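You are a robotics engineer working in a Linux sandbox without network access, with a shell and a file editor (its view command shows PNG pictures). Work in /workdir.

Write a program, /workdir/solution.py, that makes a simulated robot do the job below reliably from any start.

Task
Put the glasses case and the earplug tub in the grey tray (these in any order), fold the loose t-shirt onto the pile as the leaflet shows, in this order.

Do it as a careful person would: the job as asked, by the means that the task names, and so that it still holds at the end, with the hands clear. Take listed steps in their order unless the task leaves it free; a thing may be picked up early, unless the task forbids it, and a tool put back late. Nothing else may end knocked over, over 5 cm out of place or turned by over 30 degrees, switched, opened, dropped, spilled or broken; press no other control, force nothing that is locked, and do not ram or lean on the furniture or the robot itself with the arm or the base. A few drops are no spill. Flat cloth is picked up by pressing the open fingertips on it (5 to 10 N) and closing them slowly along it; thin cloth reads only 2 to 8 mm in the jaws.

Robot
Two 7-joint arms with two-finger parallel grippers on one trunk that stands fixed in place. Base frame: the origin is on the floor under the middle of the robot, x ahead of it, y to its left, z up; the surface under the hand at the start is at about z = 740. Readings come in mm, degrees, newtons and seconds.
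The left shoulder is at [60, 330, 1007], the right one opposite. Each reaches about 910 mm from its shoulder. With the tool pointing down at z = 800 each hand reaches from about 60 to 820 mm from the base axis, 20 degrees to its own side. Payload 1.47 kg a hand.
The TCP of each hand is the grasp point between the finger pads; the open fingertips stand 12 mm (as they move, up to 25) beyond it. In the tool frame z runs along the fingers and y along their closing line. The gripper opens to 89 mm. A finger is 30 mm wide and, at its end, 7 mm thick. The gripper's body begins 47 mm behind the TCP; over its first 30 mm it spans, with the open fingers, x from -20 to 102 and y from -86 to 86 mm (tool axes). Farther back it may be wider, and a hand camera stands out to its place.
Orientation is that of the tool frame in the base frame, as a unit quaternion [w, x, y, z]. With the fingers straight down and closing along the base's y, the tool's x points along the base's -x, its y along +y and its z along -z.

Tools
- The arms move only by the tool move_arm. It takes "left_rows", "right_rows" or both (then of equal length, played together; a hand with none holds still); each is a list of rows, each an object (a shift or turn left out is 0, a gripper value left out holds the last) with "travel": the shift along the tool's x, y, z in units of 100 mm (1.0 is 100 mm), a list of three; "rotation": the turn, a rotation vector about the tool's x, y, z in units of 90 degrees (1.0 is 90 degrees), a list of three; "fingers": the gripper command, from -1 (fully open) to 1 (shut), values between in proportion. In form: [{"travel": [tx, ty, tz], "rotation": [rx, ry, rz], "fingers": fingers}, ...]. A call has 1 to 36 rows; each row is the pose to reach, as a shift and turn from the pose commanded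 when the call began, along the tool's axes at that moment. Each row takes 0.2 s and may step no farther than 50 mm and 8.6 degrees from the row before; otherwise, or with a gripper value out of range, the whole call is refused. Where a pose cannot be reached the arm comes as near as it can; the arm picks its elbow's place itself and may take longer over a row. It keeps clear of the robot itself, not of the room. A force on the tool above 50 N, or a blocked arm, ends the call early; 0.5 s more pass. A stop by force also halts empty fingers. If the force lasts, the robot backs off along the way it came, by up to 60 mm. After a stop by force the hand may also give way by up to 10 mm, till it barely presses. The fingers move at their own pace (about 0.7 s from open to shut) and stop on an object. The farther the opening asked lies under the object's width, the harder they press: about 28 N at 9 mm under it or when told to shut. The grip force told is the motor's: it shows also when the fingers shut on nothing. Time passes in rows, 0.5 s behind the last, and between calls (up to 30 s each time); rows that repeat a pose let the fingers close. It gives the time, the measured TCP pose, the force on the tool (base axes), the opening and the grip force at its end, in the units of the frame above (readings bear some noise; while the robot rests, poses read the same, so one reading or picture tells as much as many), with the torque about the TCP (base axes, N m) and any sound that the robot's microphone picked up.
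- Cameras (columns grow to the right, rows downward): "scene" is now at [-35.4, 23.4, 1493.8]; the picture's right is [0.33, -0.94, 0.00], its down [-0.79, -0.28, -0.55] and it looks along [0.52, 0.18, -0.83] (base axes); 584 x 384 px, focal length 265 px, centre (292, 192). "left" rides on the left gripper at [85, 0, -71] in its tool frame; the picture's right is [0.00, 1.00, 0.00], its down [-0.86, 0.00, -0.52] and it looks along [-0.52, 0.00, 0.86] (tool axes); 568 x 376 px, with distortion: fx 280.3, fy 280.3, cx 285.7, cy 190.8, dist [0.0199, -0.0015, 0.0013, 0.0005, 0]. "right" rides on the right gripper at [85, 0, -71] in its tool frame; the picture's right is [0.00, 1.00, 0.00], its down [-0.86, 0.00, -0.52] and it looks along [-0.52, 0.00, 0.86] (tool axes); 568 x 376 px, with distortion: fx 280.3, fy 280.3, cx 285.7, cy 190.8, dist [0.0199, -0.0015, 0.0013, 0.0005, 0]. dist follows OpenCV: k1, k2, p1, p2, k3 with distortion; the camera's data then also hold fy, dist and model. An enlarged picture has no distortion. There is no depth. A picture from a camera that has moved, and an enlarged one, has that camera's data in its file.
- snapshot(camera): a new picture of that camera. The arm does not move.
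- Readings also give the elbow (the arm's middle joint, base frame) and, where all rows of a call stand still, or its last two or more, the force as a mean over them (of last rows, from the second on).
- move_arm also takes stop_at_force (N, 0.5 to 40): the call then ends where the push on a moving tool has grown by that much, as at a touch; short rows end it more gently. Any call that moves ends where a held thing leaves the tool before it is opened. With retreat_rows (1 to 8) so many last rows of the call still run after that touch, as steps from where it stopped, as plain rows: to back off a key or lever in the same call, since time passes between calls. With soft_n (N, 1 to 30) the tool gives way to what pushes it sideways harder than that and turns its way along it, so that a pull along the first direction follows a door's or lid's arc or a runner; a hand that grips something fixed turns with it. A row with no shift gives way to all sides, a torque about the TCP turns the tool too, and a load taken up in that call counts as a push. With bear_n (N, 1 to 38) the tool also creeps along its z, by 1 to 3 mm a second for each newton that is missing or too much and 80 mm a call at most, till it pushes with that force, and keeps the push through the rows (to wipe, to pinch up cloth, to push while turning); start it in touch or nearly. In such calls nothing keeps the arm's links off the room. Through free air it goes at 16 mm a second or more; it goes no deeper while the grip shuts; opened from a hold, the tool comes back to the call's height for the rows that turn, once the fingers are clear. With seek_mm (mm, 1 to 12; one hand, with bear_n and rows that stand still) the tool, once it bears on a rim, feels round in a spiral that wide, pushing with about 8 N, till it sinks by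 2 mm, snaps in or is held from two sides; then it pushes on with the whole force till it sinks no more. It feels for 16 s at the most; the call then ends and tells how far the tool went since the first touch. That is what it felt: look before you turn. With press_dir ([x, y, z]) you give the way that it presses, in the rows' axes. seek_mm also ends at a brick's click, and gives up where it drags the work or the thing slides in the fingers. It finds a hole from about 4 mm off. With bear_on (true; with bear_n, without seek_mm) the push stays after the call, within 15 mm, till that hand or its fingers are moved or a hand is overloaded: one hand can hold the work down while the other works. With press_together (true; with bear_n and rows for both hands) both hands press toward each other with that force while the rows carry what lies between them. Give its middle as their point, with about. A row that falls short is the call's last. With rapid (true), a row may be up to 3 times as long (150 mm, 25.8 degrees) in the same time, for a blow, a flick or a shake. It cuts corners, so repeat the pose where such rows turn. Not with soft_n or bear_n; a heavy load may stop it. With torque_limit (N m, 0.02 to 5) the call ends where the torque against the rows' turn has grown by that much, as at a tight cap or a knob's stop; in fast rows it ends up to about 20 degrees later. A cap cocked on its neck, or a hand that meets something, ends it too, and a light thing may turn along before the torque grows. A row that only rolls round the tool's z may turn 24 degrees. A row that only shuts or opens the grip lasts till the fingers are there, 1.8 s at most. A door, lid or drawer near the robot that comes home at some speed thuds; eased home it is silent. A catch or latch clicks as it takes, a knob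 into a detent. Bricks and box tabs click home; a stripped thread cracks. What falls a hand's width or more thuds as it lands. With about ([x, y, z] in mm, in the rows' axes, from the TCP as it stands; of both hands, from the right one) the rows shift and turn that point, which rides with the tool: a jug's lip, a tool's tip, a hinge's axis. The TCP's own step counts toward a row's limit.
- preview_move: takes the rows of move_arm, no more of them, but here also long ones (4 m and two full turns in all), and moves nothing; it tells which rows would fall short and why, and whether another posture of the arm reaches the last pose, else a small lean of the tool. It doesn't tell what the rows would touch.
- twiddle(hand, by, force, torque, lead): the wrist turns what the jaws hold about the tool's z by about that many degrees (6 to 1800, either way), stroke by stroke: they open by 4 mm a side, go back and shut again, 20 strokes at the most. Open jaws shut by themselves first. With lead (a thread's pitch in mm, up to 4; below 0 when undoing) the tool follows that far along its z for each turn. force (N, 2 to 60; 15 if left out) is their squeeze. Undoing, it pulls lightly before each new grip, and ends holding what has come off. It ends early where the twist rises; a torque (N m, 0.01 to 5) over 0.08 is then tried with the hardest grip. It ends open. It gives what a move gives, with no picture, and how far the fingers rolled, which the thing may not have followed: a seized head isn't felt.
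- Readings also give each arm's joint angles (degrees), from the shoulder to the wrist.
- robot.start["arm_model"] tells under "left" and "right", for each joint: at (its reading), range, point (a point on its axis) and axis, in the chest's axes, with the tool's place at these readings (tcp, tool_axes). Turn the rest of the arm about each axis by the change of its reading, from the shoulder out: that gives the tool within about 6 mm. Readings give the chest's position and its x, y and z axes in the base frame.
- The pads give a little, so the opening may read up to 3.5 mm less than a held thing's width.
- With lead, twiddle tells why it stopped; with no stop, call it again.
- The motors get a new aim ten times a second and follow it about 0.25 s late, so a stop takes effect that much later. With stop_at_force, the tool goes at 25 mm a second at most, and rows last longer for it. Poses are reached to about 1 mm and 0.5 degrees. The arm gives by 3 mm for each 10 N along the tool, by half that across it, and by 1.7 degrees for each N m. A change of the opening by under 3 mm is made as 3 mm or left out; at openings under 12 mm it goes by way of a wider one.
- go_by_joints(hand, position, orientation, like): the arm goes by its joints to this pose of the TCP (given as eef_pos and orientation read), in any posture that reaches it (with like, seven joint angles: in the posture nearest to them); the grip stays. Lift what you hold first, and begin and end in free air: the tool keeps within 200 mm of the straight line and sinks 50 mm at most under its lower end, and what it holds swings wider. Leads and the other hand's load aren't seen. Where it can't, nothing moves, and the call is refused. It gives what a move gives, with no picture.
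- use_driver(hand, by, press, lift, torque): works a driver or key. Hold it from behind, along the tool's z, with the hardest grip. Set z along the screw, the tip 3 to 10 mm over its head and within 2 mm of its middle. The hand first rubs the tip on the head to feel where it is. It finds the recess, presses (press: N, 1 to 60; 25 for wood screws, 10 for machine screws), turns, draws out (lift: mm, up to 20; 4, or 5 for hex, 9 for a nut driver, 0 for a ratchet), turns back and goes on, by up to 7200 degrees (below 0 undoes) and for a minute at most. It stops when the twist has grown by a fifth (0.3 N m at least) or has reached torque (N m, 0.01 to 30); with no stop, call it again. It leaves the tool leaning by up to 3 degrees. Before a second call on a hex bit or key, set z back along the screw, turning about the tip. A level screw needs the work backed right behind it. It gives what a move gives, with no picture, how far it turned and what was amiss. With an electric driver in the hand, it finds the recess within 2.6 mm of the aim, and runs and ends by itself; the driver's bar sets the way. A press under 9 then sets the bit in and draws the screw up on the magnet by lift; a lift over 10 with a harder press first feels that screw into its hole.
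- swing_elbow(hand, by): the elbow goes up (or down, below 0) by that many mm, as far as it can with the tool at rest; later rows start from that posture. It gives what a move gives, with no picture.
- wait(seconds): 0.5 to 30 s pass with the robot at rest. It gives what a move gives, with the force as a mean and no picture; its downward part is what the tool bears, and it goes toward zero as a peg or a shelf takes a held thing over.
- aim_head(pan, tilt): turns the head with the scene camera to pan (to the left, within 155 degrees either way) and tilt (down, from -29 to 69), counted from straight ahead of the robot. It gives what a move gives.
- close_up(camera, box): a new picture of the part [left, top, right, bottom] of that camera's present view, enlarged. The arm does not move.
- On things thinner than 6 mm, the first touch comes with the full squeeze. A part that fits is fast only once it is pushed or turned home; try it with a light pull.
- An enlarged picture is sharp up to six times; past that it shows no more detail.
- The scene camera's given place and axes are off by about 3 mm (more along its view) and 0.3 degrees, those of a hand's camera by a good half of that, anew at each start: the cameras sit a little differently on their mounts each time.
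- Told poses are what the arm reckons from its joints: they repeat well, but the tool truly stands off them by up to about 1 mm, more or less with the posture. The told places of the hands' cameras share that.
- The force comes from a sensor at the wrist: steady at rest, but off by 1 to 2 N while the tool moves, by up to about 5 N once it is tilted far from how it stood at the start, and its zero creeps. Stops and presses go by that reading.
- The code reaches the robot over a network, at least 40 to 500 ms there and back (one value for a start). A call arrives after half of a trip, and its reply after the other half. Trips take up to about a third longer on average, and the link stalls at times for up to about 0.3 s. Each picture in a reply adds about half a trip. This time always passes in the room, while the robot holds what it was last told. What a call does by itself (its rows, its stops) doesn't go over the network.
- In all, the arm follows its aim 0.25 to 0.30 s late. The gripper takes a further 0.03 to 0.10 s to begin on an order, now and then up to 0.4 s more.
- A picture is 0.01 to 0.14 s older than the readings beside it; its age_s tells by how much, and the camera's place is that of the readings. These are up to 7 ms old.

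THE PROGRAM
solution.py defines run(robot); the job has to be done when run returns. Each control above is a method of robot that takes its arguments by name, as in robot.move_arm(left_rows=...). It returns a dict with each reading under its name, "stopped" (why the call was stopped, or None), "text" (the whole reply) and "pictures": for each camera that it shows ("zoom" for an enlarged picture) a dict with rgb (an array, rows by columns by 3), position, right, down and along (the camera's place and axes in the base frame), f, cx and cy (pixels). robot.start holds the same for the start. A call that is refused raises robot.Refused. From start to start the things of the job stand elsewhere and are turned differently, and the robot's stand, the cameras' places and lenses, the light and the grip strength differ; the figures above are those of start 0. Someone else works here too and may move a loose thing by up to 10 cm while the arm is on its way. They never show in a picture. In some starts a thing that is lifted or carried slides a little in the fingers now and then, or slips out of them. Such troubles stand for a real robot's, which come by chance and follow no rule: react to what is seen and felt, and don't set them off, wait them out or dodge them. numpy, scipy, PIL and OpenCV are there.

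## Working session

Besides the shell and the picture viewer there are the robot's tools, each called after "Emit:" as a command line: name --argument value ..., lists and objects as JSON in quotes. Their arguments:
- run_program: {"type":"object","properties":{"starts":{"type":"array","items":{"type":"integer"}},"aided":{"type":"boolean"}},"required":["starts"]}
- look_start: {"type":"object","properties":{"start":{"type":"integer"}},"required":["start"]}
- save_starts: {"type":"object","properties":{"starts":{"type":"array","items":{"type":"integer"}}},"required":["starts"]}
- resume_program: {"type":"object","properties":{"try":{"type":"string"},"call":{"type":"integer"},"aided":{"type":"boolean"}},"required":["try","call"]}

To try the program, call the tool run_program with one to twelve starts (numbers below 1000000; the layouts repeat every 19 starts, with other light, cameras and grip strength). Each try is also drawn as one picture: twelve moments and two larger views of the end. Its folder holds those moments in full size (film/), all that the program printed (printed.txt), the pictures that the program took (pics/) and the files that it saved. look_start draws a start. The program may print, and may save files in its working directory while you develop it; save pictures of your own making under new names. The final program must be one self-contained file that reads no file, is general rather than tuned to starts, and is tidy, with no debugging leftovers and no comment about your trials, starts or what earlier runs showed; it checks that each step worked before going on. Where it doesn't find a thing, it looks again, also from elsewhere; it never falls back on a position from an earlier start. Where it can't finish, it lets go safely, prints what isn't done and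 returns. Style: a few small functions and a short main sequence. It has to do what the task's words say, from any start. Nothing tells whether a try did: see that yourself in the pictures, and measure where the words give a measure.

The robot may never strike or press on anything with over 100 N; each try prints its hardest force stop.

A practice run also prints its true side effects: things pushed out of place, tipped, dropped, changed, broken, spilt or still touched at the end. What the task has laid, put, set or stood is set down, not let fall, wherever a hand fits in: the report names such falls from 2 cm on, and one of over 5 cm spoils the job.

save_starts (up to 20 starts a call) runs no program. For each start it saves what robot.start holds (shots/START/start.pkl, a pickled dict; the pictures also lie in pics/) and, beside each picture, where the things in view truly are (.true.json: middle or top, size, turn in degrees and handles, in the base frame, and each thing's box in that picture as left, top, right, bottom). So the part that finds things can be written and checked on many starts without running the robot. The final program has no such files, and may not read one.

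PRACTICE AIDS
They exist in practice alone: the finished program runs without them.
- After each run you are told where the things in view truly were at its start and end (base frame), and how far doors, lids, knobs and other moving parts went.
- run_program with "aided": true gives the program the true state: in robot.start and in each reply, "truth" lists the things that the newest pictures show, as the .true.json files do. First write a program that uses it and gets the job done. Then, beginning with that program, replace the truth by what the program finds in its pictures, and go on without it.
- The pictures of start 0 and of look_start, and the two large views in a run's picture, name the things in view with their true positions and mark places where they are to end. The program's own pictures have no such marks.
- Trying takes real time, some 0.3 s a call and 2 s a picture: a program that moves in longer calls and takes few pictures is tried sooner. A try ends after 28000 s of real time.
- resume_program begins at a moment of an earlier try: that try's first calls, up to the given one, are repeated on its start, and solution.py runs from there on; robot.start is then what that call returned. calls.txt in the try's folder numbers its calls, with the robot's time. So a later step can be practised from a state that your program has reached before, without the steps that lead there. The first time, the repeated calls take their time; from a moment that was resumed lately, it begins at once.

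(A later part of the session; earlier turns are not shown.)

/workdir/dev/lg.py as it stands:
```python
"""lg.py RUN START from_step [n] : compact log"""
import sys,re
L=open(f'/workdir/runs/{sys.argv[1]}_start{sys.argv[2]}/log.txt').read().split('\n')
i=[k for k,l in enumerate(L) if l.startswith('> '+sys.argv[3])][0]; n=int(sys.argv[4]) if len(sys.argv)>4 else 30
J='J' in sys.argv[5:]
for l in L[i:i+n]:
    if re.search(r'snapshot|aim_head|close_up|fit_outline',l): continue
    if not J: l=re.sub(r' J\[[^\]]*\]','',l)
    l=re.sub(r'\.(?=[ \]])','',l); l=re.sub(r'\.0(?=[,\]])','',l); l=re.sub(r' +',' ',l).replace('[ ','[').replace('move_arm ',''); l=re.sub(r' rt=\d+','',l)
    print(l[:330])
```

View /tmp/a.png

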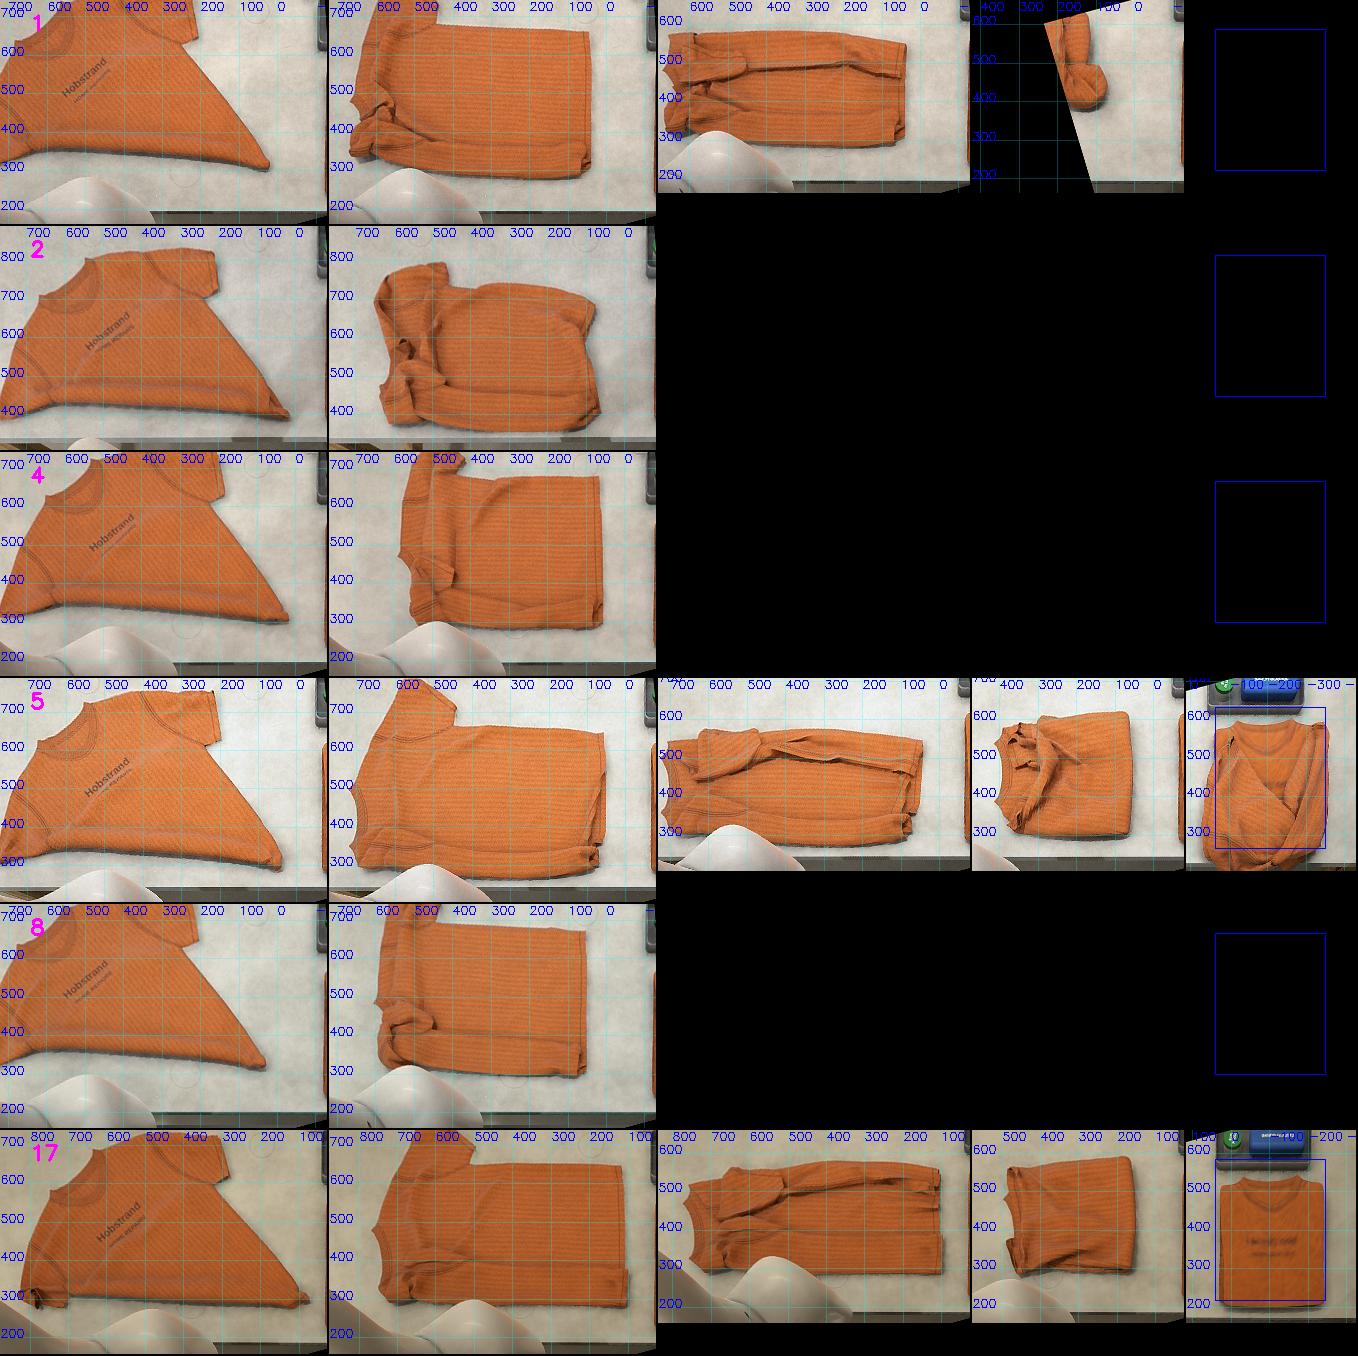

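```bash
cd /workdir; for s in 0 1 2 5 8 13 17; do head -1 runs/027_start$s/log.txt | cut -c1-200; done; python3 dev/lg.py 027 0 trail 75 | cut -c1-200
```

```text
start 0 {'near': 'c', 'u': 148, 'lane': 90, 'pull': 0, 'deep': 36, 'wide': 80, 'splay': 45, 'cuff': 0, 'taken': 40}
start 1 {'near': 'c', 'u': 148, 'lane': 90, 'pull': 0, 'deep': 42, 'wide': 50, 'splay': 45, 'cuff': 35, 'taken': 40}
start 2 {'near': 'c', 'u': 148, 'lane': 90, 'pull': 0, 'deep': 36, 'wide': 64, 'splay': 70, 'cuff': 0, 'taken': 40}
start 5 {'near': 'a', 'u': 148, 'lane': 90, 'pull': 8, 'deep': 42, 'wide': 50, 'splay': 45, 'cuff': 0, 'taken': 40}
start 8 {'near': 'a', 'u': 148, 'lane': 90, 'pull': 8, 'deep': 36, 'wide': 80, 'splay': 45, 'cuff': 35, 'taken': 40}
start 13 {'near': 'c', 'u': 148, 'lane': 90, 'pull': 0, 'deep': 36, 'wide': 80, 'splay': 45, 'cuff': 35, 'taken': 40}
start 17 {'near': 'a', 'u': 148, 'lane': 90, 'pull': 8, 'deep': 36, 'wide': 80, 'splay': 45, 'cuff': 0, 'taken': 40}
> trail @90 F([449 -112],-0.0) 145.00
 91 n1 t=158.7 |l [450 400 1054] F[0 -0 0] w89.0 |r [702 -28 993] F[-1 -0 -1] w65.9 
 92 n12 t=162.0 |l [450 401 1053] F[0 0 0] w89.0 |r [450 -251 1054] F[-0 0 -1] w66.6 
 93 n8 t=165.2 |l [281 699 1079] F[-0 -0 0] w89.0 |r [292 -451 1125] F[0 0 -0] w65.9 
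 truth {'top_z': 815, 'own_corners': [[383, 340, 761], [433, 302, 759], [383, 331, 741], [348, 510, 741]], 'neck': [558, 447, 741]}
 97 n8 t=169.5 |l [450 399 1054] F[0 0 0] w89.0 |r [450 -250 1054] F[0 0 -0] w65.9 
 = corner F([334 500],-29.7)
 98 n6 t=172.4 |l [335 502 894] F[0 -0 0] w89.0 
 = corner F([323 500],-27.6)
 100 n4 t=174.2 |l [342 489 772] F[-0 -0 1] w41.6 
 101 n7 t=176.4 |l [343 490 766] F[-1 -0 8] w41.9 
 102 n3 t=183.3 |l [344 490 767] F[-1 -3 10] w6.1 
 103 n6 t=185.3 |l [340 488 1010] F[0 -0 -0] w3.5 
 104 n35 t=193.0 |l [495 482 1285] F[-0 -0 -1] w3.5 
 105 n9 t=196.4 |l [499 687 1093] F[0 -0 -0] w3.5 
> stretch_out @105 F([449 -112],-0.0)
 = corner F([483 158],97.8)
 107 n11 t=200.5 |r [482 158 897] F[0 0 -0] w66.6 
 = corner F([445 150],66.9)
 109 n4 t=203.2 |r [453 170 773] F[0 0 -0] w42.2 
 110 n7 t=205.3 |r [455 172 767] F[-1 -2 8] w42.9 
 111 n3 t=207.6 |r [457 173 769] F[2 -0 9] w6.1 
 112 n3 t=209.8 |r [450 169 874] F[-0 1 -0] w5.1 
 113 n1 t=211.5 |r [454 170 885] F[-0 1 -0] w5.1 
 114 n33 t=219.7 |l [312 796 798] F[0 -0 0] w3.5 |r [312 81 798] F[-0 0 -0] w5.1 
 115 n1 t=221.1 |l [312 796 799] F[-0 -0 0] w39.7 |r [312 81 798] F[0 0 0] w40.0 
 116 n3 t=222.4 |l [304 810 834] F[0 0 0] w39.7 |r [294 81 834] F[0 1 -0] w40.0 
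 117 n2 t=223.6 |l [303 809 914] F[-0 -0 -0] w39.7 |r [294 80 914] F[-0 1 0] w40.0 
 118 n1 t=224.5 |l [303 811 915] F[0 -0 0] w39.7 |r [294 80 914] F[0 0 -0] w40.0 
 119 n14 t=228.1 |l [448 399 1055] F[0 -1 0] w39.7 |r [451 -248 1055] F[0 0 -0] w40.0 
 120 go_by_joints n0 t=229.3 |r [450 -250 1054] F[0 0 -0] w40.0 
 121 go_by_joints n0 t=230.8 |l [451 400 1054] F[0 -0 0] w39.7 
 122 n8 t=233.1 |l [280 701 1080] F[0 -0 0] w39.7 |r [290 -450 1124] F[-0 0 -0] w40.0 
 truth {'top_z': 784, 'own_corners': [[557, 349, 742], [292, 78, 742], [708, 263, 741], [314, 806, 742]], 'neck': [640, 623, 742]}
 126 n8 t=237.3 |l [452 399 1054] F[0 -0 0] w39.7 |r [452 -250 1054] F[0 1 1] w40.0 
 = corner F([294 66],53.7)
 = corner F([303 62],66.9)
 = corner F([329 60],103.6)
 = corner F([330 61],104.5)
 = corner F([728 237],134.0)
 = find_shirt F([653 631],-140.3)
 = print_contrast 0.23
> turn_over @126 F([449 -112],-0.0) F([653 631],-140.3)
 127 n9 t=240.8 |l [710 487 895] F[-0 -0 0] w39.7 |r [289 82 894] F[0 0 -0] w40.0 
 = corner F([295 55],71.3)
 130 n4 t=243.8 |l [704 484 772] F[0 -0 0] w35.5 |r [303 76 773] F[-0 0 0] w35.8 
 131 n7 t=245.9 |l [706 485 766] F[-2 -1 8] w35.5 |r [303 78 768] F[-1 0 7] w36.8 
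 132 n3 t=253.1 |l [706 485 767] F[-1 -0 7] w4.8 |r [303 80 769] F[-1 1 10] w6.4 
 133 n35 t=261.0 |l [457 696 1031] F[-0 -0 -1] w3.8 |r [432 121 1083] F[-0 0 -1] w3.8 
 134 n11 t=263.9 |l [290 698 786] F[0 0 0] w3.5 |r [228 123 815] F[-0 0 -0] w3.8 
 135 n7 t=266.3 |r [362 122 784] F[0 1 0] w3.8 
 136 n1 t=267.6 |r [362 122 785] F[1 1 0] w40.0 
 137 n3 t=268.9 |r [379 123 820] F[1 1 0] w40.0 
 138 n3 t=270.3 |r [381 122 912] F[1 1 -0] w40.0 
 139 n3 t=272.5 |r [293 108 894] F[0 0 -0] w40.0 
 = end_point [268 114]
 141 n4 t=274.5 |r [272 115 773] F[0 0 -0] w35.8 
 142 n7 t=276.7 |r [274 115 768] F[1 -2 8] w36.8 
 143 n3 t=283.4 |r [275 116 770] F[2 -1 11] w4.5 
 144 n20 t=288.4 |l [290 696 784] F[0 -0 0] w3.5 |r [288 104 778] F[-0 0 0] w1.9 
 145 n1 t=289.7 |l [290 696 784] F[0 -0 0] w39.7 |r [288 104 778] F[0 0 -0] w40.0 
```

```bash
cd /workdir; cat dev/vis.py dev/pics.py; ls runs/027_start0 runs/027_start0/film; cat runs/027_start0/printed.txt
```

```text
import numpy as np, cv2, json
from PIL import Image
def load(p):
    p=p.replace('.png','')
    d=json.load(open(p+'.json')); d={k:(np.array(v) if isinstance(v,list) else v) for k,v in d.items()}
    d['rgb']=np.array(Image.open(p+'.png').convert('RGB')); return d
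def project(c,P):
    d=np.asarray(P,float)-c['position']; z=d@c['along']; z=np.where(z>1,z,np.nan)
    x=d@c['right']/z; y=d@c['down']/z
    if 'dist' in c:
        k1,k2,p1,p2,k3=c['dist']; r2=x*x+y*y; r2=np.where(r2<4,r2,np.nan); s=1+k1*r2+k2*r2*r2+k3*r2**3
        x,y=x*s+2*p1*x*y+p2*(r2+2*x*x), y*s+p1*(r2+2*y*y)+2*p2*x*y
    return np.stack([c['cx']+c['f']*x,c['cy']+c.get('fy',c['f'])*y],-1)
def top(c,z=740,x=(100,1200),y=(-900,1300),s=2.0,grid=True):
    X,Y=np.meshgrid(np.arange(x[1],x[0],-s),np.arange(y[1],y[0],-s),indexing='ij')
    uv=np.nan_to_num(project(c,np.stack([X,Y,np.full_like(X,z)],-1)),nan=-10).astype(np.float32)-0.5
    im=cv2.remap(c['rgb'],uv[...,0],uv[...,1],cv2.INTER_CUBIC)
    if grid:
        o=im.copy()
        for gx in range(int(np.ceil(x[0]/100))*100,int(x[1]),100):
            r=int((x[1]-gx)/s); cv2.line(o,(0,r),(im.shape[1],r),(0,255,255),1)
        for gy in range(int(np.ceil(y[0]/100))*100,int(y[1]),100):
            r=int((y[1]-gy)/s); cv2.line(o,(r,0),(r,im.shape[0]),(0,255,255),1)
        im=cv2.addWeighted(im,0.75,o,0.25,0)
        for gx in range(int(np.ceil(x[0]/100))*100,int(x[1]),100):
            cv2.putText(im,str(gx),(0,int((x[1]-gx)/s)),0,0.4,(0,0,255),1)
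        for gy in range(int(np.ceil(y[0]/100))*100,int(y[1]),100):
            cv2.putText(im,str(gy),(int((y[1]-gy)/s),10),0,0.4,(0,0,255),1)
    return im
def sheet(ims,cols,path,labels=None):
    h=max(i.shape[0] for i in ims); w=max(i.shape[1] for i in ims); rows=-(-len(ims)//cols)
    S=np.zeros((rows*h,cols*w,3),np.uint8)
    for k,i in enumerate(ims):
        i=np.ascontiguousarray(i).copy()
        if labels: cv2.putText(i,str(labels[k]),(4,i.shape[0]-6),0,0.5,(255,255,0),1)
        S[k//cols*h:k//cols*h+i.shape[0],k%cols*w:k%cols*w+i.shape[1]]=i
    Image.fromarray(S).save(path)
import sys,glob; sys.path.insert(0,'/workdir/dev')
from vis import *
run=sys.argv[1]; p=glob.glob(f'/workdir/runs/{run}*')[0]+'/pics/'
names=sorted(f.split('/')[-1][:-4] for f in glob.glob(p+'*.png'))
sel=[n for n in names if not n.startswith('000')]
if len(sys.argv)>2: sel=eval('sel['+sys.argv[2]+']')
print(sel)
cols=2 if len(sel)<=4 else 3
sheet([load(p+n)['rgb'] for n in sel],cols,'/tmp/a.png',sel)
runs/027_start0:
calls.txt
film
film.png
log.txt
pics
printed.txt
solution.py
steps.pkl

runs/027_start0/film:
00_0s.png
01_19s.png
02_49s.png
03_71s.png
04_98s.png
05_117s.png
06_159s.png
07_197s.png
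08_234s.png
09_301s.png
10_381s.png
11_407s.png
Beginning the shirt anew: an arm stopped short: out of reach.
EXC Setback('an arm stopped short: out of reach')
rt 1532 calls 203
```

```bash
cd /workdir; for r in "027 0" "027 1" "027 2" "028 5" "028 17"; do echo "== $r"; python3 dev/lg.py $r fold_hem 52 | grep -E "^>|pinch|size|n[0-9]+ " | awk 'length>0' | cut -c1-130 | grep -vE "w(39|40|89)\.[0-9] \|r .*w(39|40)"; done 2>&1 | head -120
```

```text
== 027 0
> fold_hem @165 F([449 -112],-0.0)
> measure_strip @165 F([449 -112],-0.0) 682.00
 176 n4 t=350.2 |l [524 80 773] F[0 -0 0] w48.0 |r [303 82 773] F[-0 0 -0] w48.3 
 177 n7 t=352.3 |l [525 79 767] F[-1 0 8] w48.6 |r [304 84 765] F[-1 2 7] w49.3 
 178 n3 t=359.1 |l [527 80 769] F[0 2 11] w5.8 |r [305 86 767] F[-0 3 12] w3.5 
 179 n15 t=363.6 |l [526 123 1066] F[-0 0 0] w2.9 |r [304 127 1065] F[0 0 -0] w2.9 
 180 n1 t=365.4 |l [525 124 1074] F[0 -0 -0] w2.9 |r [304 129 1074] F[0 1 -1] w2.9 
 182 n14 t=370.7 |l [529 413 793] F[-0 -1 1] w2.9 |r [307 408 792] F[-0 -0 -1] w2.9 
> lay_on_pile @185 F([449 -112],-0.0)
> measure_strip @185 F([449 -112],-0.0) 362.00
 188 go_by_joints n0 t=381.9 |r [450 -250 1054] F[-0 0 0] w40.0 
 189 go_by_joints n0 t=385.4 |l [450 401 1054] F[0 -0 0] w40.0 
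== 027 1
> fold_hem @159 F([404 -257],0.1)
> measure_strip @159 F([404 -257],0.1) 682.00
 162 go_by_joints n0 t=325.9 |r [450 -250 1055] F[0 0 0] w39.5 
 163 go_by_joints n0 t=327.6 |l [450 400 1053] F[-0 0 0] w39.9 
 172 n4 t=340.6 |l [459 -27 772] F[0 0 2] w47.9 |r [260 2 774] F[1 0 2] w47.9 
 173 n7 t=342.7 |l [459 -28 770] F[-0 2 8] w48.6 |r [261 3 771] F[0 1 7] w48.3 
 174 n3 t=349.2 |l [461 -28 771] F[1 2 8] w2.7 |r [261 4 772] F[-0 2 10] w3.4 
 175 n16 t=353.9 |l [460 -25 1068] F[0 0 -0] w2.3 |r [262 -16 1070] F[0 0 -0] w2.7 
 177 n12 t=357.4 |l [466 188 792] F[0 0 0] w2.3 |r [268 194 792] F[0 0 0] w2.7 
> lay_on_pile @180 F([404 -257],0.1)
> measure_strip @180 F([404 -257],0.1) 362.00
 191 n4 t=380.9 |l [430 217 773] F[0 -0 1] w49.8 |r [226 204 774] F[0 0 1] w50.2 
 192 n7 t=383.0 |l [430 216 769] F[-1 1 8] w50.2 |r [226 205 768] F[-1 -2 9] w50.9 
 193 n3 t=386.1 |l [431 215 769] F[-1 -1 8] w3.4 |r [228 206 768] F[2 -1 8] w4.2 
 194 n11 t=389.1 |l [420 10 1138] F[0 0 -1] w3.0 |r [235 8 1139] F[0 0 -0] w4.2 
== 027 2
> fold_hem @160 F([550 -211],-0.2)
> measure_strip @160 F([550 -211],-0.2) 682.00
 163 go_by_joints n0 t=380.7 |r [450 -250 1054] F[0 0 0] w39.9 
 164 go_by_joints n0 t=382.4 |l [450 400 1054] F[0 -1 0] w39.6 
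 173 n4 t=398.6 |l [606 -27 772] F[1 -1 0] w47.7 |r [397 -19 773] F[-0 -0 1] w48.0 
 174 n7 t=401.0 |l [608 -27 767] F[-1 -0 7] w48.3 |r [398 -18 769] F[-1 1 8] w48.9 
 175 n3 t=407.7 |l [609 -28 769] F[0 1 9] w2.7 |r [399 -17 770] F[0 0 9] w2.7 
 176 n15 t=411.9 |l [605 33 1066] F[0 -0 -0] w2.7 |r [396 25 1069] F[0 -0 0] w2.1 
 178 n14 t=416.3 |l [594 328 793] F[0 -1 0] w2.7 |r [385 318 792] F[-0 0 1] w2.4 
> lay_on_pile @181 F([550 -211],-0.2)
> measure_strip @181 F([550 -211],-0.2) 362.00
 192 n4 t=445.5 |l [581 337 773] F[-0 -0 -0] w63.6 |r [387 337 771] F[-0 -0 0] w64.5 
 193 n7 t=447.8 |l [582 337 764] F[-1 -1 8] w64.8 |r [390 339 765] F[-0 -2 7] w65.1 
 194 n3 t=455.3 |l [584 335 769] F[-4 -3 16] w8.4 |r [395 339 770] F[5 -3 12] w8.1 
 195 n11 t=458.6 |l [579 142 1132] F[0 -0 -1] w8.1 |r [409 136 1132] F[0 0 -1] w7.5 
 196 n1 t=459.8 |l [577 143 1144] F[1 -1 -1] w8.1 |r [409 134 1145] F[0 0 -0] w7.5 
== 028 5
> fold_hem @151 F([448 -208],0.3)
> measure_strip @151 F([448 -208],0.3) 682.00
 159 n2 t=350.5 |l [459 427 1054] F[-0 0 -0] w39.6 
 161 n2 t=352.2 |l [458 509 1054] F[-0 -0 0] w39.6 
 163 n2 t=354.0 |l [538 508 1055] F[-0 0 0] w39.6 
 165 n2 t=355.8 |l [538 429 1053] F[-0 0 -1] w39.6 
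 size 682 306
 171 n4 t=363.9 |l [526 40 772] F[-0 0 0] w47.6 |r [304 72 774] F[-0 -1 1] w48.0 
 172 n7 t=366.2 |l [526 41 766] F[-2 2 8] w48.8 |r [304 74 770] F[-1 0 7] w48.4 
 173 n3 t=369.0 |l [529 42 768] F[-1 3 11] w2.8 |r [305 72 768] F[-0 0 5] w1.6 
 = pinch_end ([415 57],223.59)
 174 n16 t=373.9 |l [530 24 1067] F[-0 -0 -1] w2.4 |r [302 32 1071] F[0 -0 -0] w1.6 
 176 n15 t=379.7 |l [544 355 793] F[-0 -0 -0] w2.4 |r [310 357 792] F[-0 -0 -0] w1.6 
> lay_on_pile @179 F([448 -208],0.3)
> measure_strip @179 F([448 -208],0.3) 362.00
 182 go_by_joints n0 t=391.5 |r [450 -250 1054] F[0 -0 -0] w39.6 
 183 go_by_joints n0 t=395.4 |l [450 400 1055] F[-0 0 -0] w39.6 
== 028 17
> fold_hem @151 F([400 -102],-0.1)
> measure_strip @151 F([400 -102],-0.1) 682.00
 159 n2 t=321.2 |l [465 476 1054] F[-0 0 -0] w40.0 
 161 n2 t=323.2 |l [467 554 1055] F[-0 0 0] w40.0 
 163 n2 t=325.3 |l [544 557 1054] F[0 0 0] w40.0 
 165 n2 t=326.5 |l [546 477 1055] F[-0 1 -0] w40.0 
 size 678 296
 171 n4 t=333.7 |l [546 113 772] F[0 0 0] w48.0 |r [321 106 773] F[-0 0 -1] w48.4 
 172 n7 t=335.7 |l [547 112 767] F[-2 1 8] w48.4 |r [322 108 765] F[-1 2 7] w49.2 
 173 n8 t=343.8 |l [548 112 769] F[0 1 10] w8.0 |r [323 110 768] F[-0 2 12] w8.0 
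 = pinch_end ([434 109],224.08)
 174 n15 t=347.4 |l [548 137 1067] F[0 0 -0] w3.6 |r [320 136 1066] F[0 0 -1] w3.2 
 175 n1 t=348.3 |l [551 137 1074] F[0 -0 0] w3.6 |r [318 136 1074] F[-0 0 -0] w3.2 
 177 n15 t=353.6 |l [549 455 793] F[0 -0 0] w3.6 |r [313 442 788] F[-0 -0 0] w3.2 
> lay_on_pile @180 F([400 -102],-0.1)
> measure_strip @180 F([400 -102],-0.1) 362.00
 183 go_by_joints n0 t=364.1 |r [450 -250 1055] F[0 0 -0] w40.4 
 184 go_by_joints n0 t=366.4 |l [450 400 1054] F[0 0 0] w39.6 
```

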